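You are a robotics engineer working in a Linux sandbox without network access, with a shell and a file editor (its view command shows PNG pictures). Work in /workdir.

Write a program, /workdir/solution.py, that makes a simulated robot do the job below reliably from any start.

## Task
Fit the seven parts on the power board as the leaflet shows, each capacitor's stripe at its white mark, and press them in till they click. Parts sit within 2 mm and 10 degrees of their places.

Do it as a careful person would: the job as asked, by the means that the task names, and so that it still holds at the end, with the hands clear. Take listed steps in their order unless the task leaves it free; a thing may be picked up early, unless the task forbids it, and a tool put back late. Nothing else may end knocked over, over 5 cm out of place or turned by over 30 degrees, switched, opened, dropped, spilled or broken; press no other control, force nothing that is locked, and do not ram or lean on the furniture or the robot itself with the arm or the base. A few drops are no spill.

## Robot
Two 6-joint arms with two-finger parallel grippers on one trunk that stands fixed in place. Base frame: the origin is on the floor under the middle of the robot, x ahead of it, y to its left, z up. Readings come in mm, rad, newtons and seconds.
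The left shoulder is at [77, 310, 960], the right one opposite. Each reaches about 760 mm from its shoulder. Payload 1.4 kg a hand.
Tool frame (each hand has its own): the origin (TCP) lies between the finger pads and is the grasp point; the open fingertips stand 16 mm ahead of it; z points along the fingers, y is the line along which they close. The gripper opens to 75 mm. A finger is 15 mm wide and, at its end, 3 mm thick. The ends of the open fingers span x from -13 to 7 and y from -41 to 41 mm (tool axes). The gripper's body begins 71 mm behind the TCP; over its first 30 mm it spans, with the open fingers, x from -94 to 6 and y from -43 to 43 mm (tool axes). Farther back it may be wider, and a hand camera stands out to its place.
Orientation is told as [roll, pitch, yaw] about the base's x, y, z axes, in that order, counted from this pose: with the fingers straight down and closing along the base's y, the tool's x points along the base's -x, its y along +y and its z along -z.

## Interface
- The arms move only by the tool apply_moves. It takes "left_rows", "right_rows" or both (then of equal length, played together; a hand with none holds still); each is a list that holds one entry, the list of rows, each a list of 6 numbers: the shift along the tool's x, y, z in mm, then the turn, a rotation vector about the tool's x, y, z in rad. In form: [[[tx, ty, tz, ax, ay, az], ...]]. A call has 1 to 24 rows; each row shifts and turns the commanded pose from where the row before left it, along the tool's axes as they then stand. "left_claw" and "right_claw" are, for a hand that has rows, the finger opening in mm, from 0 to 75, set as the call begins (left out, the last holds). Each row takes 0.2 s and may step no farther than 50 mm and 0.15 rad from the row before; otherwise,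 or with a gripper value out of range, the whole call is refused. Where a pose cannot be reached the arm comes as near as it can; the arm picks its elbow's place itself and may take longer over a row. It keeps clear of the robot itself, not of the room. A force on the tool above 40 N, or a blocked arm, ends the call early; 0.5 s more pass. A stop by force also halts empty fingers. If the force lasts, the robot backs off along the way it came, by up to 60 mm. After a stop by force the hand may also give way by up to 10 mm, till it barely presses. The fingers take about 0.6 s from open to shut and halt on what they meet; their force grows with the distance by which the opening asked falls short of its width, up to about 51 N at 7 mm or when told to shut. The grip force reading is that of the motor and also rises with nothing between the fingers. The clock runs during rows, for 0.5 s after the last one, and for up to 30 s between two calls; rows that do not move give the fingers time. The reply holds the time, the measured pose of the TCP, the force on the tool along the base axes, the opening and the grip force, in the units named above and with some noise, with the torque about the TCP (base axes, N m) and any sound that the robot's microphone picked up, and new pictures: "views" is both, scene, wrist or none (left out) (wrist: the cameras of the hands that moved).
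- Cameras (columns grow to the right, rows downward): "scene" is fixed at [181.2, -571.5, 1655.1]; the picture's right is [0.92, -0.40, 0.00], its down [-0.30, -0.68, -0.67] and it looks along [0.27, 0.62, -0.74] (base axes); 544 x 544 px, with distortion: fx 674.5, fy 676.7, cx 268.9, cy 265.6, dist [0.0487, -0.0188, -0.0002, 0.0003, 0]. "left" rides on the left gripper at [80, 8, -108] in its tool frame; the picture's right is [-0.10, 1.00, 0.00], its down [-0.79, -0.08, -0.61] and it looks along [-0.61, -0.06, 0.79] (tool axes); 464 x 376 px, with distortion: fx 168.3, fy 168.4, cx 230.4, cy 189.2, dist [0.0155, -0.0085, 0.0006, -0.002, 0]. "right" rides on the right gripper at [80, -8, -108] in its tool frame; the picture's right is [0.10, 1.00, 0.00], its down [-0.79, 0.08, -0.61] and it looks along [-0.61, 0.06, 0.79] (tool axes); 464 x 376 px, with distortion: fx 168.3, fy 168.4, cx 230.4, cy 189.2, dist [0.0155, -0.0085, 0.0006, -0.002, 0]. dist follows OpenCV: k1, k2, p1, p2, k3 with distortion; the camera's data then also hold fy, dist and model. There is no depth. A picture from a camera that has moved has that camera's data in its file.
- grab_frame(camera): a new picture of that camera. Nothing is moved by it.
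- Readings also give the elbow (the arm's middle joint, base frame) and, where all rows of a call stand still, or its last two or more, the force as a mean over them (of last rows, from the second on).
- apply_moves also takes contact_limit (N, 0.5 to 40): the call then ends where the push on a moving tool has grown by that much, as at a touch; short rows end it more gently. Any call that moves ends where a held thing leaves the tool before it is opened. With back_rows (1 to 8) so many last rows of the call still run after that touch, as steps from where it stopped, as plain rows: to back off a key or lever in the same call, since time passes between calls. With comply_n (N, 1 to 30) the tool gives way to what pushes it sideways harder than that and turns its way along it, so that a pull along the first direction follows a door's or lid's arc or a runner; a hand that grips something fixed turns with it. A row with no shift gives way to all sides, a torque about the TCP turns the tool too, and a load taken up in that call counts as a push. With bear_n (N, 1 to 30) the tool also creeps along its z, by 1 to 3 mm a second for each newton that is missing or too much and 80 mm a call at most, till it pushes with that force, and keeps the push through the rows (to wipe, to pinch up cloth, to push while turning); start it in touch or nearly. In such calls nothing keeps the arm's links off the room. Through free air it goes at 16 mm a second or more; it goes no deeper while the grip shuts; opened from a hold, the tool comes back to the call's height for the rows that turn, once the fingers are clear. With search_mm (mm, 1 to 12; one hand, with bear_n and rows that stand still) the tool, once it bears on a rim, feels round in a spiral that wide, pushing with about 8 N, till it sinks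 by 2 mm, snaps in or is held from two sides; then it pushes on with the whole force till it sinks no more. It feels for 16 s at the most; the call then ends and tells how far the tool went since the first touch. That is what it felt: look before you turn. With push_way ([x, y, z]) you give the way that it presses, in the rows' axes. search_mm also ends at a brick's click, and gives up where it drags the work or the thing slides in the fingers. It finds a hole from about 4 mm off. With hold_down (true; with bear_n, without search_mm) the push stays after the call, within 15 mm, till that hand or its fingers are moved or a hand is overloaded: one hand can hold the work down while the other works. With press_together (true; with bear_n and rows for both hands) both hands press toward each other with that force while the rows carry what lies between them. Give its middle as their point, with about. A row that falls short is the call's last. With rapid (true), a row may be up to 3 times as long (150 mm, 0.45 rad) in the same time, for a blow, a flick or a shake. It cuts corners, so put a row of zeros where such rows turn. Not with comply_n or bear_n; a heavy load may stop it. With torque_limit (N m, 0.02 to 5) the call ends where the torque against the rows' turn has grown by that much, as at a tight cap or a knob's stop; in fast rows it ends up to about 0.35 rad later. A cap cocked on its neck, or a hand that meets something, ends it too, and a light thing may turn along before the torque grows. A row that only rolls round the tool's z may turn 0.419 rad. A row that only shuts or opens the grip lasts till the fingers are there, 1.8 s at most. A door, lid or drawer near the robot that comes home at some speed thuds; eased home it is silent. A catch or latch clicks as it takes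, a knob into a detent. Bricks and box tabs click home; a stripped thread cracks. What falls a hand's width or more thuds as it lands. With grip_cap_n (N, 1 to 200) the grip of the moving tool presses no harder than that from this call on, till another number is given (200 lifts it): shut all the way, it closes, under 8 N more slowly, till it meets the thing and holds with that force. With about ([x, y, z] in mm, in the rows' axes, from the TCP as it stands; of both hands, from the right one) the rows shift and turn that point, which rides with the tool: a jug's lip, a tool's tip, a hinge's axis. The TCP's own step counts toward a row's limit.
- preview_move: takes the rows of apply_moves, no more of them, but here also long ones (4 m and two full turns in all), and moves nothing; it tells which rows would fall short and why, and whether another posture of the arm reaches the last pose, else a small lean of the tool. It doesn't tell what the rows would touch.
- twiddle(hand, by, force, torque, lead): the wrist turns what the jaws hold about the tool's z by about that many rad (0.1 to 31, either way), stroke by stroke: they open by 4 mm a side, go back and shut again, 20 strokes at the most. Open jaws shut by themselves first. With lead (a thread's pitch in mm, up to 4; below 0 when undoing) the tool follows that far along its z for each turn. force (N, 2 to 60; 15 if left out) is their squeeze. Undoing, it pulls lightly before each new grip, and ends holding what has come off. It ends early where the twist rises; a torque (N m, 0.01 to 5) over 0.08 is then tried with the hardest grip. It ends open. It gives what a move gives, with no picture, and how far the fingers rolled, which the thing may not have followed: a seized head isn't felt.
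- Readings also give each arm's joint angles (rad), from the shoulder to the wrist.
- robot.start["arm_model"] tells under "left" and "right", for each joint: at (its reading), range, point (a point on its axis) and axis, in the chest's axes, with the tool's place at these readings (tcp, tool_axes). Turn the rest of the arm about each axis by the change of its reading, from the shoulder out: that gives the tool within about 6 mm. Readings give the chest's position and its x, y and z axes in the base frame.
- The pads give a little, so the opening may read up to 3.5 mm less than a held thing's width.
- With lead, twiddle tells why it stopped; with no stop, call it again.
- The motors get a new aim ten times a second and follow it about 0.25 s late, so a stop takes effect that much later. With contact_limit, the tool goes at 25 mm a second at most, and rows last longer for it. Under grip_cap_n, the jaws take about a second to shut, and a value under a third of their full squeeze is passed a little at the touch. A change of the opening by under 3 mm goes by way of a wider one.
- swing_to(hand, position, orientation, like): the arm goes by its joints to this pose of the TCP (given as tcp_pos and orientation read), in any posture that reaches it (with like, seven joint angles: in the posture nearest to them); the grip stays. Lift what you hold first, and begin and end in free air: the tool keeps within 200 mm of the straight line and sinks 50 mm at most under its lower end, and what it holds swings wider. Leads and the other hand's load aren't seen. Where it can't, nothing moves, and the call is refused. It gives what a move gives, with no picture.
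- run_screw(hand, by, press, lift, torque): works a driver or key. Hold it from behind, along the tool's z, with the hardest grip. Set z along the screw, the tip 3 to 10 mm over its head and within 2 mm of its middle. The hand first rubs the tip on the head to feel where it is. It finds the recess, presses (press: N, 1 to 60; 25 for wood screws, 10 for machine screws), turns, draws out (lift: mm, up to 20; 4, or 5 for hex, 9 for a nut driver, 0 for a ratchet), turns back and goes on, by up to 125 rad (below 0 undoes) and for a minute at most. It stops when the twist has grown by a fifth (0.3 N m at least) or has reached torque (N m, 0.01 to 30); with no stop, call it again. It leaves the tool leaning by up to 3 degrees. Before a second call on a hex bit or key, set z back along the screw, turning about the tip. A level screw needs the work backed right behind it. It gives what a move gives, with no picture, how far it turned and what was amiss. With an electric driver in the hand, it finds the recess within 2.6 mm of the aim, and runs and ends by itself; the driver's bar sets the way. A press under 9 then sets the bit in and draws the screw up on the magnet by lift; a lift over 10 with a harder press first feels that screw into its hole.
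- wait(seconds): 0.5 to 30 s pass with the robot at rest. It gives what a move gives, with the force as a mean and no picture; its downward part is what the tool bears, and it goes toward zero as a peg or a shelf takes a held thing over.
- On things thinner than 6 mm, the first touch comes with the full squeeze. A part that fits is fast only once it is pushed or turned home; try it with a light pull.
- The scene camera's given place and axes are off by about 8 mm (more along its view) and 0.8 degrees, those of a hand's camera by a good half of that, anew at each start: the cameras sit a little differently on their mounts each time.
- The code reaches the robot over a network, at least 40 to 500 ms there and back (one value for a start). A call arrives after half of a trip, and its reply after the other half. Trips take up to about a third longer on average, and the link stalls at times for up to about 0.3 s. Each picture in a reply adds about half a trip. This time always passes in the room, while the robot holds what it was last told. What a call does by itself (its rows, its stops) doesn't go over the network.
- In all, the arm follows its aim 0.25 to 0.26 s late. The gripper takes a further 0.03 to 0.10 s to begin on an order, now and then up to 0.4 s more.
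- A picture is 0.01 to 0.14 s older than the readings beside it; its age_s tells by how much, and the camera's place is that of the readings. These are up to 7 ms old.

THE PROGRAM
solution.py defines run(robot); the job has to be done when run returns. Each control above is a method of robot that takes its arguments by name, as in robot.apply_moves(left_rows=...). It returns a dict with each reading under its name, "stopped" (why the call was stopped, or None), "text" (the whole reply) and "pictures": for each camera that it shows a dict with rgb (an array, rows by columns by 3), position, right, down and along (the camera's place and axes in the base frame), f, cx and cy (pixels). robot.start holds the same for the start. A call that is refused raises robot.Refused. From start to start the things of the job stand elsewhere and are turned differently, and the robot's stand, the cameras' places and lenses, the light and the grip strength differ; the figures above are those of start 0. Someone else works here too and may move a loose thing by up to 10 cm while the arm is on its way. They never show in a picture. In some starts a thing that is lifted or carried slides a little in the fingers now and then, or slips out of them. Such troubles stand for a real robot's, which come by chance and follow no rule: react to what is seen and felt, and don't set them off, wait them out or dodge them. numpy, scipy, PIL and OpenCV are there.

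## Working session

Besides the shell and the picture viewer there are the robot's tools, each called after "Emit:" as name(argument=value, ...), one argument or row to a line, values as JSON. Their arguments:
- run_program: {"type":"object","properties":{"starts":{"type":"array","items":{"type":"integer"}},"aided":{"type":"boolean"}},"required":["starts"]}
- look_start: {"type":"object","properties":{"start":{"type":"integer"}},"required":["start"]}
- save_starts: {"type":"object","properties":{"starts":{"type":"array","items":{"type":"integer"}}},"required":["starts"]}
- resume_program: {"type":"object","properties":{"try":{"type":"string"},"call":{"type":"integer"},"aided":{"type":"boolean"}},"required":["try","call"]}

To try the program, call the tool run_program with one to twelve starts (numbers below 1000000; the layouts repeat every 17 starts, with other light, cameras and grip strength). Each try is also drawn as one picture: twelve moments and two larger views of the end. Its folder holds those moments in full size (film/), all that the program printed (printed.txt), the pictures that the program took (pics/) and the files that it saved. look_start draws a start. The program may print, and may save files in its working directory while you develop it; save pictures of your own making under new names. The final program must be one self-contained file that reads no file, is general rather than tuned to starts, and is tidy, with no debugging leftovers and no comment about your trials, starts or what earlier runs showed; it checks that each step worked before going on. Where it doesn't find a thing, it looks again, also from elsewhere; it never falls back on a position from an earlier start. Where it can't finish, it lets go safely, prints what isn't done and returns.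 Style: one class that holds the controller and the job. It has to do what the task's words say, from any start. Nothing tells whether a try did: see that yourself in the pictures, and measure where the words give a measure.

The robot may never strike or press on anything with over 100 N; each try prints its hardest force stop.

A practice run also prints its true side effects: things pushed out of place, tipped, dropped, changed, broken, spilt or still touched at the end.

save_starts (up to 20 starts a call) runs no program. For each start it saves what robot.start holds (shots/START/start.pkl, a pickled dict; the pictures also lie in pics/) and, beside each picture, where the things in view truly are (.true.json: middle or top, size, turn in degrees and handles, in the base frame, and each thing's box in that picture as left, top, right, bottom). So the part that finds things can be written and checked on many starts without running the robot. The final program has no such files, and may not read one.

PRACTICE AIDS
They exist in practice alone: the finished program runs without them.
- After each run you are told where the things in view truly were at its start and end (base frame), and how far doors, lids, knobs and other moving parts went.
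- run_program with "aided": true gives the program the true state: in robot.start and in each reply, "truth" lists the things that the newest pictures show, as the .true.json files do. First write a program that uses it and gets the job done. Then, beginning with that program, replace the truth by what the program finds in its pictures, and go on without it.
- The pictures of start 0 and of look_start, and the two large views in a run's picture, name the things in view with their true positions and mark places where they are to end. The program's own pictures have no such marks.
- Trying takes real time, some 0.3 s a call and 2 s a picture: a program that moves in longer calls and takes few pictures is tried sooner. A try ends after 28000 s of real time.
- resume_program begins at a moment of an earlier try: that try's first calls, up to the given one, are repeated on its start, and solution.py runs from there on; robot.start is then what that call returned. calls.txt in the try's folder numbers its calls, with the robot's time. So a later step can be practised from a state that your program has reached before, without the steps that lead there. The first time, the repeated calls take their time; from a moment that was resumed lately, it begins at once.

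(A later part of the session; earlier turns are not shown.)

```bash
cd /workdir; grep -B7 -A2 'passed its limit' runs/01[5-7]*/out.txt | cut -c6-250; grep -h '!!!' runs/017*/out.txt | cut -d' ' -f3- | sed 's/barrel jack\|ring choke\|small capacitor\|large capacitor\|transformer\|heat sink/X/; s/left\|right/H/' | sort | uniq -c | sort -rn
```

```text
015_start1718/out.txt-205 block right 1.70 [ 432.78 -211.47  760.  ] -67.00
015_start1718/out.txt-252 block right 1.67 [ 432.78 -211.47  760.  ] -67.00
015_start1718/out.txt-252 spot [ 450. -202.  784.] [('large capacitor', -8966, np.float64(0.09), 7336), ('large capacitor', -7652, np.float64(0.16), 7330), ('large capacitor', -7571, np.float64(0.15), 7331), ('large capacitor', -7443, np.float64
015_start1718/out.txt-252 !!! no such method
015_start1718/out.txt-274 block left 1.11 [445.25 167.86 760.  ] -77.00
015_start1718/out.txt-274 block left 1.11 [445.25 167.86 760.  ] -77.00
015_start1718/out.txt-287 block right 1.68 [ 432.78 -211.47  760.  ] -67.00
015_start1718/out.txt:326 !! drive ['stops so far: 1, the hardest at 40 N', 'stopped in row 11 (right hand): the force on the tool passed its limit at 40 N (the readings are from after the stop); the commanded pose is now the measured one']
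015_start1718/out.txt-326 !!! the right arm has no clear way
015_start1718/out.txt-336 block left 1.12 [445.71 169.55 760.  ] -76.00

015_start1720/out.txt-192 block right 1.69 [ 471.58 -150.53  760.  ] -70.00
015_start1720/out.txt-192 spot [370. 258. 784.] [('transformer', -13932, np.float64(0.13), 9734), ('transformer', -13717, np.float64(0.14), 9739), ('heat sink', -5118, np.float64(0.6), 8961)]
015_start1720/out.txt-192 !!! no such method
015_start1720/out.txt-192 ===== barrel jack 46.38
015_start1720/out.txt-215 block left 1.59 [370.86 258.46 760.  ] -79.00
015_start1720/out.txt-231 block left 1.68 [370.86 258.46 760.  ] -79.00
015_start1720/out.txt-244 block right 1.79 [ 471.58 -150.53  760.  ] -70.00
015_start1720/out.txt:293 !! drive ['stops so far: 1, the hardest at 46 N', 'stopped in row 4 (right hand): the force on the tool passed its limit at 46 N (the readings are from after the stop); the commanded pose is now the measured one']
015_start1720/out.txt-293 !!! the right arm has no clear way
015_start1720/out.txt-305 block left 1.57 [371.82 258.25 760.  ] -80.00
015_start1720/out.txt-320 block left 1.63 [370.86 258.46 760.  ] -79.00
015_start1720/out.txt-333 block right 1.66 [ 472.27 -152.4   760.  ] -70.00
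015_start1720/out.txt-340 !! drive ['right hand out of reach, approached as far as the arm can: row 2 (row 2: joint 6 at its end (1 is at the shoulder); short by 21.0 mm and 0.0 rad)', 'stops so far: 1, the hardest at 46 N']
015_start1720/out.txt-341 !!! the right arm has no clear way
015_start1720/out.txt-353 block left 1.53 [371.82 258.25 760.  ] -80.00
015_start1720/out.txt-369 block left 1.64 [370.86 258.46 760.  ] -79.00
015_start1720/out.txt-382 block right 1.78 [ 471.58 -150.53  760.  ] -70.00
015_start1720/out.txt:437 !! drive ['stops so far: 2, the hardest at 46 N', 'stopped in row 3 (right hand): the force on the tool passed its limit at 40 N (the readings are from after the stop); the commanded pose is now the measured one']
015_start1720/out.txt-437 !!! the right arm has no clear way
015_start1720/out.txt-449 block left 1.55 [371.25 256.49 760.  ] -79.00
015_start1720/out.txt-464 block left 1.59 [370.86 258.46 760.  ] -79.00
015_start1720/out.txt-477 block right 1.67 [ 472.27 -152.4   760.  ] -70.00
015_start1720/out.txt:510 !! drive ['stops so far: 3, the hardest at 46 N', 'stopped in row 20 (right hand): the force on the tool passed its limit at 40 N (the readings are from after the stop); the commanded pose is now the measured one']
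015_start1720/out.txt-510 !!! the right arm has no clear way
015_start1720/out.txt-522 block left 1.53 [371.82 258.25 760.  ] -80.00
015_start1720/out.txt-536 block left 1.60 [370.86 258.46 760.  ] -79.00
015_start1720/out.txt-549 block right 1.68 [ 472.27 -152.4   760.  ] -70.00
015_start1720/out.txt-555 !! drive ['right hand out of reach, approached as far as the arm can: row 2 (row 2: joint 6 at its end (1 is at the shoulder); short by 10.0 mm and 0.017 rad)', 'stops so far: 3, the hardest at 46 N']
015_start1720/out.txt-556 !!! the right arm has no clear way
015_start1720/out.txt-568 block left 1.54 [371.82 258.25 760.  ] -80.00
015_start1720/out.txt-591 block left 1.57 [368.9  258.07 760.  ] -79.00
015_start1720/out.txt-604 block right 1.78 [ 471.58 -150.53  760.  ] -70.00
015_start1720/out.txt:662 !! drive ['stops so far: 4, the hardest at 46 N', 'stopped in row 4 (right hand): the force on the tool passed its limit at 40 N (the readings are from after the stop); the commanded pose is now the measured one']
015_start1720/out.txt-662 !!! the right arm has no clear way
015_start1720/out.txt-674 block left 1.57 [371.25 256.49 760.  ] -79.00

015_start1720/out.txt-845 block right 1.74 [ 471.58 -150.53  760.  ] -70.00
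015_start1720/out.txt-845 spot [286. 298. 772.] [('heat sink', -1947, np.float64(0.41), 2744), ('heat sink', -1931, np.float64(0.44), 2800), ('heat sink', -1923, np.float64(0.45), 2715), ('heat sink', -1907, np.float64(0.41), 2844), ('barrel jac
015_start1720/out.txt-845 spot [ 490. -144.  784.] [('large capacitor', -12420, np.float64(0.12), 8233), ('large capacitor', -10527, np.float64(0.2), 8217), ('large capacitor', -10425, np.float64(0.2), 8186), ('large capacitor', -10278, np.float
015_start1720/out.txt-845 !!! no such method
015_start1720/out.txt-872 block left 1.54 [371.25 256.49 760.  ] -79.00
015_start1720/out.txt-888 block left 1.59 [370.86 258.46 760.  ] -79.00
015_start1720/out.txt-901 block right 1.77 [ 471.58 -150.53  760.  ] -70.00
015_start1720/out.txt:960 !! drive ['stops so far: 5, the hardest at 46 N', 'stopped in row 5 (right hand): the force on the tool passed its limit at 40 N (the readings are from after the stop); the commanded pose is now the measured one']
015_start1720/out.txt-960 !!! the right arm has no clear way
015_start1720/out.txt-965 END 208.09 211 226 MB

015_start1722/out.txt-177 spot [302. 206. 772.] [('heat sink', -1797, np.float64(0.27), 3106), ('heat sink', -1326, np.float64(0.28), 2931), ('heat sink', -1297, np.float64(0.31), 2986), ('heat sink', -1295, np.float64(0.31), 2989), ('heat sink'
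015_start1722/out.txt-177 spot [440. 244. 784.] [('transformer', -9937, np.float64(0.13), 7420), ('transformer', -9777, np.float64(0.15), 7424), ('heat sink', -3988, np.float64(0.59), 6385)]
015_start1722/out.txt-177 !!! no such method
015_start1722/out.txt-177 ===== barrel jack 41.64
015_start1722/out.txt-200 block left 1.49 [439.43 244.98 760.  ] -68.00
015_start1722/out.txt-214 block left 1.46 [439.43 244.98 760.  ] -68.00
015_start1722/out.txt-227 block right 1.69 [ 398.09 -135.41  760.  ] -86.00
015_start1722/out.txt:290 !! drive ['stops so far: 1, the hardest at 40 N', 'stopped in row 8 (right hand): the force on the tool passed its limit at 40 N (the readings are from after the stop); the commanded pose is now the measured one']
015_start1722/out.txt-290 !!! the right arm has no clear way
015_start1722/out.txt-302 block left 1.45 [440.53 247.58 760.  ] -68.00
015_start1722/out.txt-317 block left 1.47 [439.28 246.67 760.  ] -69.00
015_start1722/out.txt-330 block right 1.60 [ 400.09 -135.27  760.  ] -86.00
015_start1722/out.txt-368 !! drive ['right hand out of reach, approached as far as the arm can: row 10 (row 10: joint 4 at its end (1 is at the shoulder); short by 10.0 mm and 0.105 rad)', 'stops so far: 1, the hardest at 40 N']
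015_start1722/out.txt-370 !!! the right arm has no clear way
015_start1722/out.txt-381 block left 1.51 [439.43 244.98 760.  ] -68.00
015_start1722/out.txt-396 block left 1.48 [439.43 244.98 760.  ] -68.00
015_start1722/out.txt-409 block right 1.67 [ 398.09 -135.41  760.  ] -86.00
015_start1722/out.txt:472 !! drive ['stops so far: 2, the hardest at 40 N', 'stopped in row 8 (right hand): the force on the tool passed its limit at 40 N (the readings are from after the stop); the commanded pose is now the measured one']
015_start1722/out.txt-472 !!! the right arm has no clear way
015_start1722/out.txt-485 block left 1.44 [439.43 244.98 760.  ] -68.00

015_start1722/out.txt-574 spot [ 328. -112.  784.] [('heat sink', -1642, np.float64(0.5), 4347), ('heat sink', -1494, np.float64(0.56), 4393), ('small capacitor', -1366, np.float64(0.21), 2736), ('small capacitor', -1314, np.float64(0.22), 2781)
015_start1722/out.txt-574 spot [510. 288. 784.] [('ring choke', -2794, np.float64(0.24), 3852), ('ring choke', -2506, np.float64(0.31), 3546), ('barrel jack', -1971, np.float64(0.48), 3039), ('ring choke', -1743, np.float64(0.38), 3878)]
015_start1722/out.txt-574 spot [ 418. -134.  784.] [('large capacitor', -11083, np.float64(0.12), 7108), ('large capacitor', -9053, np.float64(0.19), 7186), ('large capacitor', -8973, np.float64(0.22), 7182), ('large capacitor', -8909, np.float6
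015_start1722/out.txt-574 !!! no such method
015_start1722/out.txt-611 block left 1.45 [439.43 244.98 760.  ] -68.00
015_start1722/out.txt-628 block left 1.50 [439.43 244.98 760.  ] -68.00
015_start1722/out.txt-643 block right 1.65 [ 398.09 -135.41  760.  ] -86.00
015_start1722/out.txt:672 !! drive ['stops so far: 3, the hardest at 40 N', 'stopped in row 22 (right hand): the force on the tool passed its limit at 40 N (the readings are from after the stop); the commanded pose is now the measured one']
015_start1722/out.txt-672 !!! the right arm has no clear way
015_start1722/out.txt-685 block left 1.52 [438.68 246.83 760.  ] -68.00

015_start1723/out.txt-429 spot [ 296. -190.  772.] [('large capacitor', -4878, np.float64(0.18), 5987), ('large capacitor', -4783, np.float64(0.19), 5946), ('large capacitor', -4647, np.float64(0.2), 5155), ('large capacitor', -4639, np.float64(
015_start1723/out.txt-429 spot [ 504. -216.  784.] [('barrel jack', -1873, np.float64(0.16), 2650), ('barrel jack', -1711, np.float64(0.23), 2688), ('barrel jack', -1652, np.float64(0.24), 2714), ('barrel jack', -1641, np.float64(0.26), 2692), (
015_start1723/out.txt-429 spot [ 404. -210.  784.] [('small capacitor', -3492, np.float64(0.13), 3717), ('small capacitor', -3268, np.float64(0.16), 3770), ('small capacitor', -3137, np.float64(0.17), 3731), ('small capacitor', -3102, np.float64
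015_start1723/out.txt-429 !!! no such method
015_start1723/out.txt-466 block left 1.73 [434.23 280.29 760.  ] -109.00
015_start1723/out.txt-485 block left 1.58 [434.38 281.43 760.  ] -108.00
015_start1723/out.txt-501 block right 1.59 [ 430.86 -210.43  760.  ] -97.00
015_start1723/out.txt:558 !! drive ['stops so far: 1, the hardest at 40 N', 'stopped in row 20 (right hand): the force on the tool passed its limit at 40 N (the readings are from after the stop); the commanded pose is now the measured one']
015_start1723/out.txt-558 !!! the right arm has no clear way
015_start1723/out.txt-570 block left 1.71 [432.48 282.05 760.  ] -108.00
015_start1723/out.txt-588 block left 1.58 [432.48 282.05 760.  ] -108.00
015_start1723/out.txt-602 block right 1.58 [ 432.75 -209.65  760.  ] -96.00
015_start1723/out.txt:681 !! drive ['stops so far: 2, the hardest at 40 N', 'stopped in row 24 (right hand): the force on the tool passed its limit at 40 N (the readings are from after the stop); the commanded pose is now the measured one']
015_start1723/out.txt-681 !!! the right arm has no clear way
015_start1723/out.txt-694 block left 1.71 [434.38 281.43 760.  ] -108.00
015_start1723/out.txt-712 block left 1.58 [434.38 281.43 760.  ] -108.00
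015_start1723/out.txt-726 block right 1.57 [ 432.75 -209.65  760.  ] -96.00
015_start1723/out.txt:801 !! drive ['stops so far: 3, the hardest at 40 N', 'stopped in row 5 (right hand): the force on the tool passed its limit at 40 N (the readings are from after the stop); the commanded pose is now the measured one']
015_start1723/out.txt-801 !!! the right arm has no clear way
015_start1723/out.txt-814 block left 1.69 [432.48 282.05 760.  ] -108.00

015_start1727/out.txt-588 spot [392. 216. 784.] []
015_start1727/out.txt-588 spot [388. 190. 772.] []
015_start1727/out.txt-588 spot [424. 228. 772.] [('heat sink', -3007, np.float64(0.15), 3226), ('heat sink', -2164, np.float64(0.34), 3330), ('heat sink', -2063, np.float64(0.36), 3035), ('heat sink', -1789, np.float64(0.42), 2530)]
015_start1727/out.txt-588 !!! no such method
015_start1727/out.txt-621 block left 1.35 [385.39 246.05 760.  ] -59.00
015_start1727/out.txt-621 block left 1.35 [385.39 246.05 760.  ] -59.00
015_start1727/out.txt-635 block right 1.76 [ 384.89 -213.06  760.  ] -64.00
015_start1727/out.txt:664 !! drive ['stops so far: 1, the hardest at 40 N', 'stopped in row 20 (right hand): the force on the tool passed its limit at 40 N (the readings are from after the stop); the commanded pose is now the measured one']
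015_start1727/out.txt-664 !!! the right arm has no clear way
015_start1727/out.txt-678 block left 1.33 [385.39 246.05 760.  ] -59.00
015_start1727/out.txt-678 block left 1.33 [385.39 246.05 760.  ] -59.00
015_start1727/out.txt-692 block right 1.66 [ 384.89 -213.06  760.  ] -64.00
015_start1727/out.txt:724 !! drive ['stops so far: 2, the hardest at 40 N', 'stopped in row 22 (right hand): the force on the tool passed its limit at 40 N (the readings are from after the stop); the commanded pose is now the measured one']
015_start1727/out.txt-724 !!! the right arm has no clear way
015_start1727/out.txt-737 block left 1.33 [385.39 246.05 760.  ] -59.00
015_start1727/out.txt-737 block left 1.33 [385.39 246.05 760.  ] -59.00
015_start1727/out.txt-752 block right 1.72 [ 384.89 -213.06  760.  ] -64.00
015_start1727/out.txt:790 !! drive ['stops so far: 3, the hardest at 54 N', 'stopped in row 4 (right hand): the force on the tool passed its limit at 54 N (the readings are from after the stop); the commanded pose is now the measured one']
015_start1727/out.txt-790 !!! the right arm has no clear way
015_start1727/out.txt-804 block left 1.33 [385.39 246.05 760.  ] -59.00

015_start1727/out.txt-858 spot [ 476. -250.  772.] [('large capacitor', -3759, np.float64(0.12), 6519), ('large capacitor', -3649, np.float64(0.13), 6659), ('large capacitor', -3483, np.float64(0.14), 6683), ('large capacitor', -3451, np.float64
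015_start1727/out.txt-858 spot [ 722. -252.  772.] []
015_start1727/out.txt-858 spot [ 766. -418.  772.] [('large capacitor', -8755, np.float64(0.21), 9590), ('large capacitor', -7775, np.float64(0.23), 9244), ('large capacitor', -6198, np.float64(0.27), 7072), ('large capacitor', -5931, np.float64
015_start1727/out.txt-858 !!! no such method
015_start1727/out.txt-894 block left 1.35 [386.42 244.33 760.  ] -59.00
015_start1727/out.txt-894 block left 1.35 [386.42 244.33 760.  ] -59.00
015_start1727/out.txt-909 block right 1.65 [ 385.77 -214.86  760.  ] -64.00
015_start1727/out.txt:938 !! drive ['stops so far: 4, the hardest at 54 N', 'stopped in row 14 (right hand): the force on the tool passed its limit at 54 N (the readings are from after the stop); the commanded pose is now the measured one']
015_start1727/out.txt-938 !!! the right arm has no clear way
015_start1727/out.txt-942 END 267.30 183 244 MB

015_start1728/out.txt-196 block right 1.49 [ 561.4 -191.   760. ] -96.00
015_start1728/out.txt-196 spot [424. 250. 784.] [('transformer', -9914, np.float64(0.15), 7169), ('transformer', -9762, np.float64(0.17), 7170), ('heat sink', -3539, np.float64(0.61), 5983)]
015_start1728/out.txt-196 !!! no such method
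015_start1728/out.txt-196 ===== barrel jack 40.98
015_start1728/out.txt-218 block left 1.40 [424.38 253.47 760.  ] -64.00
015_start1728/out.txt-251 block left 1.33 [424.38 253.47 760.  ] -64.00
015_start1728/out.txt-265 block right 1.59 [ 560.72 -189.79  760.  ] -95.00
015_start1728/out.txt:293 !! drive ['stops so far: 1, the hardest at 40 N', 'stopped in row 6 (right hand): the force on the tool passed its limit at 40 N (the readings are from after the stop); the commanded pose is now the measured one']
015_start1728/out.txt-293 !!! the right arm has no clear way
015_start1728/out.txt-307 block left 1.38 [425.21 253.3  760.  ] -65.00

015_start1728/out.txt-445 block right 1.58 [ 561.4 -191.   760. ] -96.00
015_start1728/out.txt-486 block right 1.52 [ 561.4 -191.   760. ] -96.00
015_start1728/out.txt-486 spot [ 582. -192.  784.] [('large capacitor', -6030, np.float64(0.17), 5170), ('large capacitor', -5462, np.float64(0.24), 5165), ('large capacitor', -5365, np.float64(0.24), 5193), ('large capacitor', -4835, np.float64
015_start1728/out.txt-486 !!! no such method
015_start1728/out.txt-509 block left 1.42 [425.21 253.3  760.  ] -65.00
015_start1728/out.txt-525 block left 1.40 [425.26 251.67 760.  ] -64.00
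015_start1728/out.txt-538 block right 1.58 [ 561.4 -191.   760. ] -96.00
015_start1728/out.txt:581 !! drive ['stops so far: 2, the hardest at 40 N', 'stopped in row 17 (right hand): the force on the tool passed its limit at 40 N (the readings are from after the stop); the commanded pose is now the measured one']
015_start1728/out.txt-581 !!! the right arm has no clear way
015_start1728/out.txt-595 block left 1.40 [425.26 251.67 760.  ] -64.00

017_start1764/out.txt-590   approach right [  4.79  -0.17 -10.59   0.58   0.15   0.84] [ 19.  25.  12. -68.  -4. -17.] [-2.3 -8.1 14.2]
017_start1764/out.txt-591   approach right [  5.03   0.18 -10.27   0.19   0.34   0.85] [ 13.  27.   4. -50.  -7.  -8.] [-2.  -8.3 14.6]
017_start1764/out.txt-591 confirm ring choke [-1.22  1.17 -0.54 -0.58 -0.07 -0.48] miss 0.19 0.21 899 -2854.40 [0, 156, 157, 171] vs [-2.9  2.  -2.4] yaw 18/17 tilt 93/95
017_start1764/out.txt-594   approach right [  4.24   5.11 -19.91  -0.81  -0.44   2.09] [ 31.  52.   1. -69.   7.   4.] [ -4.7 -14.4  23.4]
017_start1764/out.txt-596   approach right [  4.58   5.64 -18.77  -0.92  -0.6    1.92] [ 28.  52.   1. -62.  10.   8.] [ -5.4 -15.1  25.6]
017_start1764/out.txt-597   approach right [  4.49   4.76 -18.    -1.08  -0.5    1.06] [ 27.  52.  -4. -50.   9.  -2.] [ -4.6 -19.   27.6]
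017_start1764/out.txt-604 closing right 23.70 21.40
017_start1764/out.txt:605 !! drive ['stops so far: 1, the hardest at 40 N', 'stopped in row 1 (right hand): the force on the tool passed its limit at 40 N (the readings are from after the stop); the commanded pose is now the measured one']
017_start1764/out.txt-605 closed right 18.80 21.40 0.00 [-1.2 -1.1  3.2]
017_start1764/out.txt-607 !!! the ring choke slipped out of the right hand

017_start1765/out.txt-326 spot [352.94  -8.61 784.  ] [('barrel jack', -699, np.float64(0.21), 1030), ('barrel jack', -696, np.float64(0.19), 1166), ('barrel jack', -678, np.float64(0.2), 1069), ('barrel jack', -613, np.float64(0.25), 918)]
017_start1765/out.txt-326 spot [356.   2. 772.] [('barrel jack', -692, np.float64(0.2), 1002), ('barrel jack', -679, np.float64(0.17), 1050), ('barrel jack', -676, np.float64(0.21), 1272), ('barrel jack', -655, np.float64(0.23), 885)]
017_start1765/out.txt-326 NAMED barrel jack vs [8.8 2.6 3. ] yaw -125/69 tilt 35/90 [0, 13, 16, 37]
017_start1765/out.txt-326 PICK barrel jack right 19.90 pass 13.00 15.57 [ 0.54  0.58 -0.61]
017_start1765/out.txt-342 confirm barrel jack [ 1.22 -0.34  0.03  1.27 -1.31  1.28] miss 0.19 0.06 78 43.10 [0, 14, 15, 37] vs [10.1  2.3  3. ] yaw -124/69 tilt 35/90
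017_start1765/out.txt-345   approach right [ 0.47 -0.01  0.21  0.03  0.09 -0.  ] [-3. -2.  1. -0.  2. -0.] [-0.4 -0.3  0.9]
017_start1765/out.txt-345 confirm barrel jack [ 0.58  0.01  0.48 -0.2   0.24 -1.61] miss 0.19 0.06 51 30.13 [0, 14, 15, 37] vs [10.7  2.3  3.5] yaw -125/69 tilt 35/90
017_start1765/out.txt:348 !! drive ['stops so far: 1, the hardest at 40 N', 'stopped in row 5 (right hand): the force on the tool passed its limit at 40 N (the readings are from after the stop); the commanded pose is now the measured one']
017_start1765/out.txt-350 !!! the right hand was stopped
017_start1765/out.txt-360 spot [365.24   3.68 772.56] [('barrel jack', -391, np.float64(0.06), 944), ('barrel jack', -313, np.float64(0.14), 847), ('barrel jack', -300, np.float64(0.15), 774), ('barrel jack', -262, np.float64(0.14), 594), ('barr
     17 the X has shifted in the fingers
     14 no hand gets at the X
     12 the X slipped out of the H hand
      7 the X doesn't click
      7 the H arm has no clear way
      5 it isn't clear how the X lies
      3 the X doesn't go into its holes
      2 the X isn't where it was
      2 the X isn't to be seen
      2 the H hand's fingers missed the X
      1 the H hand was stopped
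```

```bash
cd /workdir; grep -B4 -A2 'no clear way' runs/017_start1761/out.txt | cut -c1-420; grep -B3 'no clear way' runs/017_start1758/out.txt | cut -c1-420 | head -30; cat runs/017_start1761/printed.txt; sed -n 90,217p src/00_head.py
```

```text
855 spot [198. 226. 772.] []
855 spot [200. 204. 772.] []
855 spot [200. 180. 772.] []
880 !! drive ["left hand out of reach, approached as far as the arm can: row 1 (row 1: the arm would meet the robot's body; short by 4.0 mm and 0.105 rad)"]
880 !!! the left arm has no clear way
882 !! drive ["left hand out of reach, approached as far as the arm can: row 1 (row 1: the arm would meet the robot's body; short by 8.0 mm and 0.105 rad)"]
883 !!! the left arm has no clear way
1033 spot [ 382. -296.  772.] [('large capacitor', -5981, np.float64(0.08), 7489), ('large capacitor', -5241, np.float64(0.15), 7636), ('large capacitor', -3617, np.float64(0.2), 7608)]
1033 NAMED large capacitor vs [1.1 0.4 0.4] yaw -38/-38 tilt 91/90 [0]
461 spot [264. 304. 772.] [('barrel jack', -1183, np.float64(1.22), 1782), ('barrel jack', -1167, np.float64(1.19), 1722), ('barrel jack', -682, np.float64(1.05), 1524)]
461 spot [274. 324. 772.] [('barrel jack', -852, np.float64(1.26), 1404), ('barrel jack', -836, np.float64(1.2), 1363), ('barrel jack', -483, np.float64(1.04), 1295)]
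511 !! drive ["left hand out of reach, approached as far as the arm can: row 2 (row 2: the arm would meet the robot's body; short by 7.0 mm and 0.035 rad)"]
512 !!! the left arm has no clear way
--
824 spot [ 456. -174.  772.] []
824 spot [470. -94. 772.] []
863 !! drive ["left hand out of reach, approached as far as the arm can: row 14 (row 14: the arm would meet the robot's body; short by 4.0 mm and 0.035 rad)"]
864 !!! the left arm has no clear way
867 !! drive ["left hand out of reach, approached as far as the arm can: row 3 (row 3: the arm would meet the robot's body; short by 2.0 mm and 0.052 rad)"]
867 !!! the left arm has no clear way
--
935 spot [468. -92. 772.] []
935 spot [330. 310. 772.] []
1006 !! drive ["left hand out of reach, approached as far as the arm can: row 4 (row 4: the arm would meet the robot's body; short by 5.0 mm and 0.017 rad)"]
1008 !!! the left arm has no clear way
1013 !! drive ["left hand out of reach, approached as far as the arm can: row 11 (row 11: the arm would meet the robot's body; short by 11.0 mm and 0.07 rad)"]
1014 !!! the left arm has no clear way
Setback: the left arm has no clear way.
Setback: the left arm has no clear way.
All seven parts have clicked in.

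def angle_between(a, b):
    return math.atan2(norm(np.cross(a, b)), np.dot(a, b))


def skew(v):
    return np.array([[0, -v[2], v[1]], [v[2], 0, -v[0]], [-v[1], v[0], 0]])


def line(start, end, step=40.0, angle=0.13):
    """Poses along the straight way from start to end."""
    way, spin = end[:3, 3] - start[:3, 3], turn_of(start[:3, :3].T @ end[:3, :3])
    count = max(1, math.ceil(max(norm(way) / step, norm(spin) / angle)))
    return [pose(start[:3, :3] @ turn(spin * k / count), start[:3, 3] + way * k / count)
            for k in range(1, count + 1)]


# ---------------------------------------------------------------- the arms

SIDE = {"left": 1, "right": -1}
OTHER = {"left": "right", "right": "left"}
DOWN = np.diag([-1.0, 1.0, -1.0])
ROOT = {hand: np.array([60.0, 300.0 * side, 960.0]) for hand, side in SIDE.items()}
WRIST_TO_TCP = np.array([44.0, 0.0, 166.3])
UPPER_ARM, FOREARM, FOREARM_BEND = 264.0, math.hypot(245, 60), math.atan2(60, 245)
LOWEST = np.array([-2.5, -1.51, 0.39, -1.51, -1.51, -2.035])
HIGHEST = np.array([2.5, 2.03, 3.03, 1.51, 1.51, 2.035])
DEAD_BAND = np.array([0.0043, 0.0135, 0.009, 0.008, 0.007, 0.007])
STIFFNESS = np.array([80, 80, 80, 10, 10, 10]) * 1e3
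PLAY = 0.003
# Spread and usual value of an arm's unknowns: joint zeros, sag per N m, play, base pose, camera mount.
SPREAD = np.r_[[0.03] * 6, 1e-5, 3e-4, 8e-4, 2e-3, 2e-3, 2e-3, 1e-3, [4e-4] * 5,
               [2.0] * 3, [0.008] * 3, 4.0, 4.0, 8.0, [0.01] * 3]
USUAL = np.r_[[0] * 6, 0, 5e-4, 1.7e-3, 5.5e-3, 6e-3, 6e-3, -2.8e-3, -5e-4, 0, 0, -7e-4, -8e-4, [0] * 12]


def tool_pose(place, yaw=0.0, pitch=0.0, roll=0.0):
    """The fingers point down, then lean forward by pitch, and the whole is turned by yaw."""
    return pose(rot_z(yaw) @ rot_y(-pitch) @ rot_x(roll) @ DOWN, place)


def chain(hand, q):
    """A point on each joint's axis, the axes, and the tool's pose."""
    yaw = rot_z(q[0])
    upper, fore, wrist = yaw @ rot_y(q[1]), yaw @ rot_y(q[1] + q[2] - math.pi / 2), yaw @ rot_y(sum(q[1:4]) - math.pi)
    shoulder = ROOT[hand] + 20 * yaw[:, 0]
    elbow = shoulder + UPPER_ARM * upper[:, 2]
    knuckle = elbow + fore @ (245, 0, 60)
    centre = knuckle - 74 * wrist[:, 2]
    tool = wrist @ rot_x(q[4]) @ rot_z(q[5]) @ DOWN
    points = np.array([ROOT[hand], shoulder, elbow, knuckle, centre, centre])
    axes = np.array([UP, yaw[:, 1], yaw[:, 1], yaw[:, 1], wrist[:, 0], -tool[:, 2]])
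    return points, axes, pose(tool, centre + tool @ WRIST_TO_TCP)


def forward(hand, q):
    return chain(hand, q)[2]


def solve(hand, frames):
    """The joint angles of a tool pose, or of a stack of them, whatever the joints' stops; nan if it is too far."""
    m = np.moveaxis(frames[..., :3, :3] @ DOWN, (-2, -1), (0, 1))
    x, y, z = np.moveaxis(frames[..., :3, 3] - frames[..., :3, :3] @ WRIST_TO_TCP - ROOT[hand], -1, 0)
    yaw = np.arctan2(y, x)
    ahead, aside = np.cos(yaw) * m[0] + np.sin(yaw) * m[1], np.cos(yaw) * m[1] - np.sin(yaw) * m[0]
    pitch = np.arctan2(ahead[2], m[2, 2])
    out, high = np.hypot(x, y) + 74 * np.sin(pitch) - 20, z + 74 * np.cos(pitch)
    bend = (out * out + high * high - UPPER_ARM ** 2 - FOREARM ** 2) / (2 * UPPER_ARM * FOREARM)
    bend = np.arccos(np.where(abs(bend) > 1, np.nan, bend))
    lean = np.arctan2(out, high) - np.arctan2(FOREARM * np.sin(bend), UPPER_ARM + FOREARM * np.cos(bend))
    elbow = bend + FOREARM_BEND
    return np.stack([yaw, lean, elbow, pitch + math.pi - lean - elbow,
                     -np.arctan2(aside[2], np.hypot(aside[0], aside[1])), np.arctan2(aside[0], aside[1])], -1)


def leeway(q):
    """How far the joints are from the nearest stop."""
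    return np.nan_to_num(np.minimum(q - LOWEST, HIGHEST - q).min(-1), nan=-1.0)


def inverse(hand, frame, margin=0.0):
    """The joint angles of a tool pose; None where the arm can't take it with that margin to its stops."""
    q = solve(hand, frame)
    return q if leeway(q) >= margin else None


def jacobian(hand, q, point):
    """How a point on the tool shifts and how the tool turns with each joint."""
    points, axes, _ = chain(hand, q)
    return np.vstack([np.cross(axes, point - points).T, axes.T])


def gravity_torque(hand, q):
    points, axes, tool = chain(hand, q)
    masses = np.array([1.4, 1.0, 0.45, 0.35, 0.55]) * 9.81e-3
    centres = np.array([(points[1] + points[2]) / 2, (points[2] + points[3]) / 2, 0.3 * points[3] + 0.7 * points[4],
                        points[4] + 10 * tool[:3, 2], points[4] + tool[:3, :3] @ (8, 0, 75)])
    borne = np.triu(np.ones((6, 6)))[:, 1:] * masses
    lever = borne @ centres - borne.sum(1)[:, None] * points
    return lever[:, 0] * axes[:, 1] - lever[:, 1] * axes[:, 0]


def joint_error(hand, unknowns, q, slack):
    """By how much the links stand off their motors' readings."""
    return unknowns[:6] + unknowns[6:12] * gravity_torque(hand, q) + unknowns[12:18] * slack


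def base_error(hand, unknowns):
    return pose(None, ROOT[hand]) @ twist(unknowns[18:24]) @ pose(None, -ROOT[hand])


def true_pose(hand, unknowns, q, slack):
    return base_error(hand, unknowns) @ forward(hand, q + joint_error(hand, unknowns, q, slack))


def joint_line(hand, start, end, step=45.0, angle=0.14):
    """Joint angles along the straight way in joint space, near enough to each other for one row each."""
    count = max(1, math.ceil(abs(end - start).max() / angle))
    while True:
        way = [start + (end - start) * k / count for k in range(count + 1)]
        frames = [forward(hand, q) for q in way]
        longest = max(max(norm(a[:3, 3] - b[:3, 3]) / step, norm(turn_of(a[:3, :3].T @ b[:3, :3])) / angle)
                      for a, b in zip(frames, frames[1:]))
        if longest <= 1:
            return way[1:]
        count = max(count + 1, int(count * longest))
```

```bash
cd /workdir; cat src/20_hand.py; grep -n 'SURROUNDINGS\|^BACKDROPS\|^HOLDER\|^UNSEEN\|^BLOCKS' -A3 src/45_map.py | head -30; awk '$1>=520 && $1<=660' runs/017_start1764/out.txt | grep -v sight | cut -c1-200
```

```text
# ---------------------------------------------------------------- the hand's shape, in its tool frame

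TIP_Z, FLAT_X, PALM_Z = 15.5, 6.5, -62.0
FINGER_Z = np.array([PALM_Z, -52, -40, -30, -19, -9, 0, 6, 11, TIP_Z])
FINGER_BACK = np.array([-97, -82, -61, -49, -38, -28.5, -20, -14.5, -10, -5.5])
FINGER_THICK = np.array([23.5, 23.5, 19, 15, 10.5, 7, 4.7, 3.7, 3.2, 2.8])


def outside(*beyond):
    """The distance from a shape, given how far a point lies beyond its bounds in ways square to each other."""
    farthest = functools.reduce(np.maximum, beyond)
    return np.where(farthest > 0, np.sqrt(sum(np.maximum(part, 0) ** 2 for part in beyond)), farthest)


def box_distance(points, half):
    return outside(*(abs(points[..., k]) - half[k] for k in range(len(half))))


def box_points(half, spacing):
    """Points on the faces of a box about the origin."""
    grid = np.array(list(itertools.product(*(np.linspace(-h, h, math.ceil(2 * h / spacing) + 1) for h in half))))
    return grid[box_distance(grid, np.array(half)) > -1e-6]


def hand_boxes(hand, opening):
    """Middles and half sizes of the palm, the motor, the camera's stalk and the camera."""
    side = SIDE[hand]
    return (np.array([(-45, 0, -82), (-44, 0, -150), (28, 4 * side, -118), (81, 8 * side, -114)], float),
            np.array([(52, max(46, opening / 2 + 24), 20), (29, 29, 50), (45, 9, 7), (15, 12, 15)], float))


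def off_pad(x, z):
    """How far a point lies outside the outline of the fingers, seen along the line that they close on."""
    along = np.maximum(np.maximum(z - TIP_Z, PALM_Z - z), (np.interp(z, FINGER_Z, FINGER_BACK) - x) * 0.72)
    return outside(along, x - FLAT_X)


def pad_share(x, z):
    """How well the fingers hold at a point."""
    return np.clip((-off_pad(x, z) - 0.3) / 2.5, 0, 1)


def finger_distance(points, opening, stroke=0.0):
    """Distance of points from the fingers, with the room that each sweeps when it opens by a further stroke."""
    x, y, z = points[..., 0], abs(points[..., 1]) - opening / 2, points[..., 2]
    return outside(off_pad(x, z), np.maximum(-y, (y - stroke - np.interp(z, FINGER_Z, FINGER_THICK)) * 0.95))


def body_distance(points, hand, opening):
    return np.min([box_distance(points - middle, half) for middle, half in zip(*hand_boxes(hand, opening))], 0)


def hand_distance(points, hand, opening):
    return np.minimum(finger_distance(points, opening), body_distance(points, hand, opening))


def finger_points(opening, stroke=0.0):
    x = FLAT_X + (FINGER_BACK - FLAT_X) * np.array([0, 0.33, 0.67, 1])[:, None, None]
    y = (opening / 2 + (FINGER_THICK + stroke) * np.array([0, 1, 0, 1])[:, None]) * np.array([1, 1, -1, -1])[:, None]
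    return np.stack(np.broadcast_arrays(x, y, FINGER_Z), -1).reshape(-1, 3)


@functools.lru_cache(None)
def body_points(hand, opening):
    return np.vstack([middle + box_points(half, 36) for middle, half in zip(*hand_boxes(hand, opening))])


@functools.lru_cache(None)
def hand_points(hand, opening):
    return np.vstack([finger_points(opening), body_points(hand, opening)])


def arm_balls(hand, q):
    """Middles and radii of balls that cover the arm from its shoulder to its wrist."""
    _, shoulder, elbow, knuckle, wrist, _ = chain(hand, q)[0]
    middles = np.vstack([np.linspace(shoulder, elbow, 5), np.linspace(elbow, knuckle, 6)[1:],
                         (knuckle + wrist) / 2, wrist])
    return middles, np.array([55, 50, 50, 50, 62, 58, 52, 48, 46, 48, 48, 44.0])


3:HOLDER, BLOCKS, UNSEEN = ("holder", "tabs"), ("left block", "right block"), ("on the table", "on the board")
4:BACKDROPS = HOLDER + ("leaflet",)
5-# Where the hands never go: to the conveyor behind the table, the upright at its far right and the trays at its far left.
6:SURROUNDINGS = dict(conveyor=fixture(shift(1065, 0, 1000), (300, 1200, 700)),
7-                    upright=fixture(shift(1010, -730, 1000), (300, 410, 700)),
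8-                    trays=fixture(shift(800, 860, TABLE_Z), (300, 400, 90)))
9-MAP_STEP = 2.0
--
11:HOLDER_X, HOLDER_Y = np.arange(-82.0, 83), np.arange(-57.0, 58)
12-
13-
14-def ramp(values, low, high):
533 spot [304.12 -48.27 784.  ] []
533 spot [ 698. -272.  772.] []
533 spot [ 592. -236.  772.] []
533 spot [ 678. -262.  772.] []
533 spot [ 544. -204.  772.] []
533 spot [ 656. -256.  772.] []
533 spot [ 610. -250.  772.] []
533 spot [ 538. -150.  784.] []
533 spot [ 636. -246.  772.] []
533 spot [490. 348. 784.] []
533 spot [ 718. -282.  772.] []
533 spot [ 526. -190.  772.] []
533 spot [ 628. -424.  772.] []
544 block right 1.61 [ 582.05 -177.62  760.  ] -118.00
572 block right 1.57 [ 583.42 -178.97  760.  ] -119.00
572 spot [346. -10. 772.] [('ring choke', -192, np.float64(0.13), 682), ('ring choke', -151, np.float64(0.19), 670), ('ring choke', -143, np.float64(0.19), 683), ('ring choke', -134, np.float64(0.25),
572 spot [ 524. -112.  784.] []
572 spot [364. -28. 772.] []
572 spot [502. 288. 784.] []
572 spot [ 620. -484.  772.] []
572 NAMED ring choke vs [-5.  -0.1 -0.1] yaw 28/17 tilt 78/95 [0, 40, 49, 58]
572 PICK ring choke right 7.17 seat 21.40 26.78 [-0.23  0.5  -0.83]
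586 confirm ring choke [ 3.02  0.76 -2.34 13.13  7.57 -9.21] miss 0.18 0.21 816 -2441.22 [0, 156, 157, 171] vs [-1.7  0.9 -1.8] yaw 18/17 tilt 93/95
590   approach right [  4.79  -0.17 -10.59   0.58   0.15   0.84] [ 19.  25.  12. -68.  -4. -17.] [-2.3 -8.1 14.2]
591   approach right [  5.03   0.18 -10.27   0.19   0.34   0.85] [ 13.  27.   4. -50.  -7.  -8.] [-2.  -8.3 14.6]
591 confirm ring choke [-1.22  1.17 -0.54 -0.58 -0.07 -0.48] miss 0.19 0.21 899 -2854.40 [0, 156, 157, 171] vs [-2.9  2.  -2.4] yaw 18/17 tilt 93/95
594   approach right [  4.24   5.11 -19.91  -0.81  -0.44   2.09] [ 31.  52.   1. -69.   7.   4.] [ -4.7 -14.4  23.4]
596   approach right [  4.58   5.64 -18.77  -0.92  -0.6    1.92] [ 28.  52.   1. -62.  10.   8.] [ -5.4 -15.1  25.6]
597   approach right [  4.49   4.76 -18.    -1.08  -0.5    1.06] [ 27.  52.  -4. -50.   9.  -2.] [ -4.6 -19.   27.6]
604 closing right 23.70 21.40
605 !! drive ['stops so far: 1, the hardest at 40 N', 'stopped in row 1 (right hand): the force on the tool passed its limit at 40 N (the readings are from after the stop); the commanded pose is now t
605 closed right 18.80 21.40 0.00 [-1.2 -1.1  3.2]
607 !!! the ring choke slipped out of the right hand
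625   again [('ring choke', -3089, np.float64(0.22)), ('ring choke', -3011, np.float64(0.23))] [[0.0, 1.0, -1.0], [1.0, -1.0, -1.0]]
625 spot [357.49 -19.54 784.  ] [('ring choke', -3089, np.float64(0.22), 2360), ('ring choke', -2378, np.float64(0.38), 2286), ('ring choke', -2148, np.float64(0.44), 2366)]
625 NAMED ring choke vs [-1.2 -0.1  0.6] yaw 19/17 tilt 98/95 [0]
625 PICK ring choke right 7.10 pass 21.40 26.88 [-0.06  0.13 -0.99]
642 confirm ring choke [-0.83  0.74 -1.55 -1.16 -1.14 -1.45] miss 0.20 0.12 1012 -3217.29 [0] vs [-2.   0.7 -1. ] yaw 17/17 tilt 97/95
645   approach right [ 2.29 -3.41  5.43  1.97  0.41 -0.58] [ -3.   4. -35.  57.  25.  -5.] [ 0.3 -1.   0.3]
647   approach right [ 1.59 -2.15  5.82  1.12  0.43 -0.31] [ -3.  -6. -19.  37.  17.  -2.] [-0.2 -0.1  0.2]
647 confirm ring choke [-0.74  1.31 -0.64 -0.21 -0.07  0.04] miss 0.17 0.09 1222 -2977.25 [0] vs [-2.7  2.  -1.7] yaw 17/17 tilt 96/95
650   approach right [-0.79 -6.66  0.56  1.76 -0.53 -0.05] [ 3.  4. -9. 37.  9. -2.] [ 0.4  1.  -0.2]
652   approach right [-3.11 -3.41  1.01  0.85 -0.72 -0.08] [-1. -1. -1. 22. -2.  2.] [-1.3 -1.6  4.2]
654   approach right [-2.79 -2.6  -1.16  0.77 -0.64 -0.04] [-1.  6. -2. 15. -2.  2.] [-0.3 -0.7  0.8]
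656 closing right 21.50 21.40
658 closed right 20.70 21.40 54.10 [-1.7  0.   2.2]
```

View /workdir/runs/017_start1764/film.png

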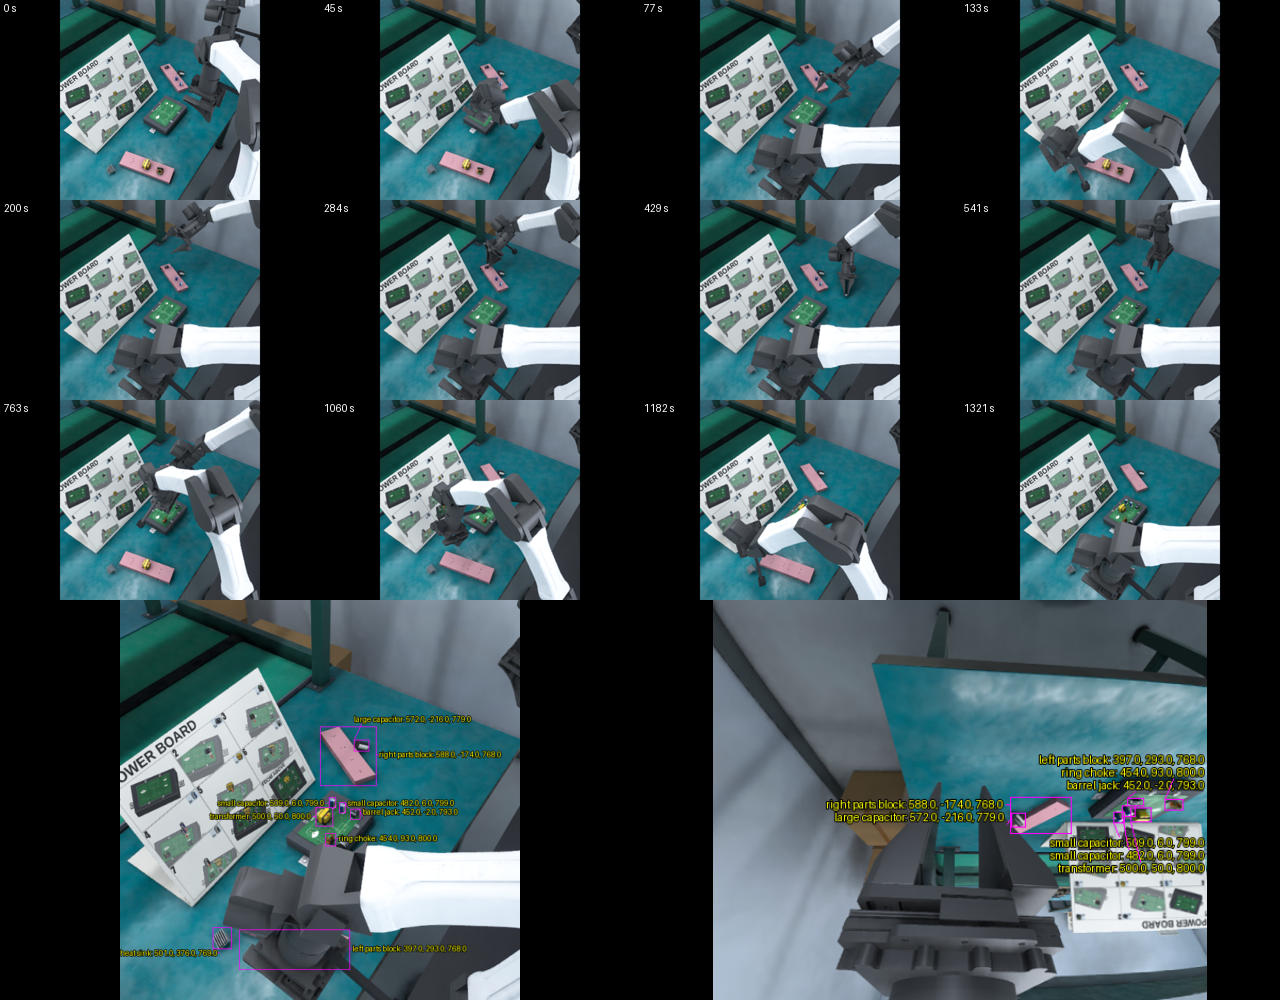

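```bash
cd /workdir; cat > /tmp/m.py <<'E'
import re,glob,numpy as np
np.set_printoptions(precision=0,suppress=True,linewidth=200)
for f in sorted(glob.glob('runs/01[67]_*/out.txt')):
    ev={'left':[[]],'right':[[]]}; why={'left':[''],'right':['']}
    last=None
    for l in open(f):
        m=re.match(r'\d+\s+approach (\w+) \[(.*?)\] \[(.*?)\] \[(.*?)\]',l)
        if m:
            if last!='a': ev[m[1]][-1].append([float(x) for x in m[3].split()])
            last='a'; continue
        if 'confirm' in l or 'offered' in l: continue
        last=None
        m=re.search(r'stopped in row \d+ \((\w+) hand\): (.{20})',l) or re.search(r'(\w+) hand (out of reach)',l)
        if m: ev[m[1]].append([]); why[m[1]].append(l.split()[0]+' '+m[2])
    for h in ev:
        if len(ev[h])>1:
            print(f[5:18],h)
            for e,w in zip(ev[h],why[h]): print('   %-28s'%w,len(e),np.median(e,0) if e else '')
E
python3 /tmp/m.py; grep -h 'swing' runs/017_start1761/calls.txt | head -3; cat runs/017_start1758/printed.txt
```

```text
016_start1745 left
                                2 [ 3. -2. -2.  0.  3. -4.]
   834 the held thing left      0 
017_start1752 right
                                4 [ 2.  3. -8. -0. -2. -0.]
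   570 the held thing left      5 [ 0.  1. -1. -3.  1.  1.]
017_start1755 right
                                1 [ 6.  1. -4.  2. -2. -1.]
   291 the held thing left      1 [-1.  4. -4. -9.  1. 13.]
   428 the held thing left      1 [  0.   4.  -2.  13.   4. -10.]
017_start1758 left
                                0 
   511 out of reach             0 
   863 out of reach             0 
   867 out of reach             0 
   1006 out of reach            0 
   1013 out of reach            1 [ 3. -8. -7.  8. -1. -1.]
017_start1760 left
                                3 [-1.  0. -2.  2. -2.  4.]
   654 the held thing left      1 [ -2.   3.   0. -24.   2.  14.]
   1077 the held thing left     0 
017_start1761 left
                                4 [-2.  1. -5.  2.  0.  2.]
   880 out of reach             0 
   882 out of reach             1 [  0.   0. -11.  19.   1. -13.]
017_start1763 left
                                1 [-3. -2. -5.  4.  0.  0.]
   270 the held thing left      5 [ 0. -2. -2.  0. -1. -1.]
017_start1763 right
                                6 [ 3. -7.  3. -2.  6. -8.]
   837 the held thing left      3 [-1. -2. -2.  3. -1.  2.]
017_start1764 left
                                1 [-2. -2. -4.  2.  0. -1.]
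   502 the held thing left      2 [ 2.  6.  4. -9.  5. -4.]
017_start1764 right
                                5 [  1.   2.   5. -10.   1.  -6.]
   605 the force on the too     3 [ -5.  15. -40.  58.   6.  -5.]
017_start1765 left
                                3 [20.  0. 18. -2. 15. -5.]
   1006 the held thing left     2 [10. 16. -9. -8. -8. -8.]
017_start1765 right
                                1 [ 0. -1. -8. -2. -1. -6.]
   312 the held thing left      1 [-3. -2.  1.  0.  2.  0.]
   348 the force on the too     1 [ 2. -1.  0. -4. -5.  0.]
   407 the held thing left      2 [  2.   2.  -2.  16.  -5. -12.]
222 880.5 s swing_to
224 883.1 s swing_to
Setback: the left arm has no clear way.
Setback: the barrel jack isn't to be seen.
Setback: the left arm has no clear way.
The left arm can't be eased: it found no way there; nothing moved
Setback: the left arm has no clear way.
Setback: the left arm has no clear way.
Setback: the left arm has no clear way.
Setback: the barrel jack isn't to be seen.
Not fitted: barrel jack, ring choke, small capacitor, small capacitor, transformer, heat sink, large capacitor.
```

```bash
cd /workdir; grep -l preview_move runs/*/calls.txt | head; grep -h -i -A6 'preview' runs/00*/printed.txt | cut -c1-300 | head -30; cat dev/rec.py
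```

```text
runs/003_start0/calls.txt
runs/012_start201/calls.txt

import ctypes; _trim=ctypes.CDLL('libc.so.6').malloc_trim
class Tape:
    """records every call and reply"""
    def __init__(s,robot):
        s.robot=robot; s.Refused=robot.Refused; s.f=open('tape.pkl','wb'); s.n=0; s.tag=''; s.start=robot.start; s.put('start',{},robot.start)
    def put(s,name,k,r):
        pickle.dump((s.n,name,k,s.tag,r),s.f); s.f.flush(); s.n+=1
    def __getattr__(s,name):
        def call(**k):
            _trim(0); r=getattr(s.robot,name)(**k); s.put(name,k,r); return r
        return call
```

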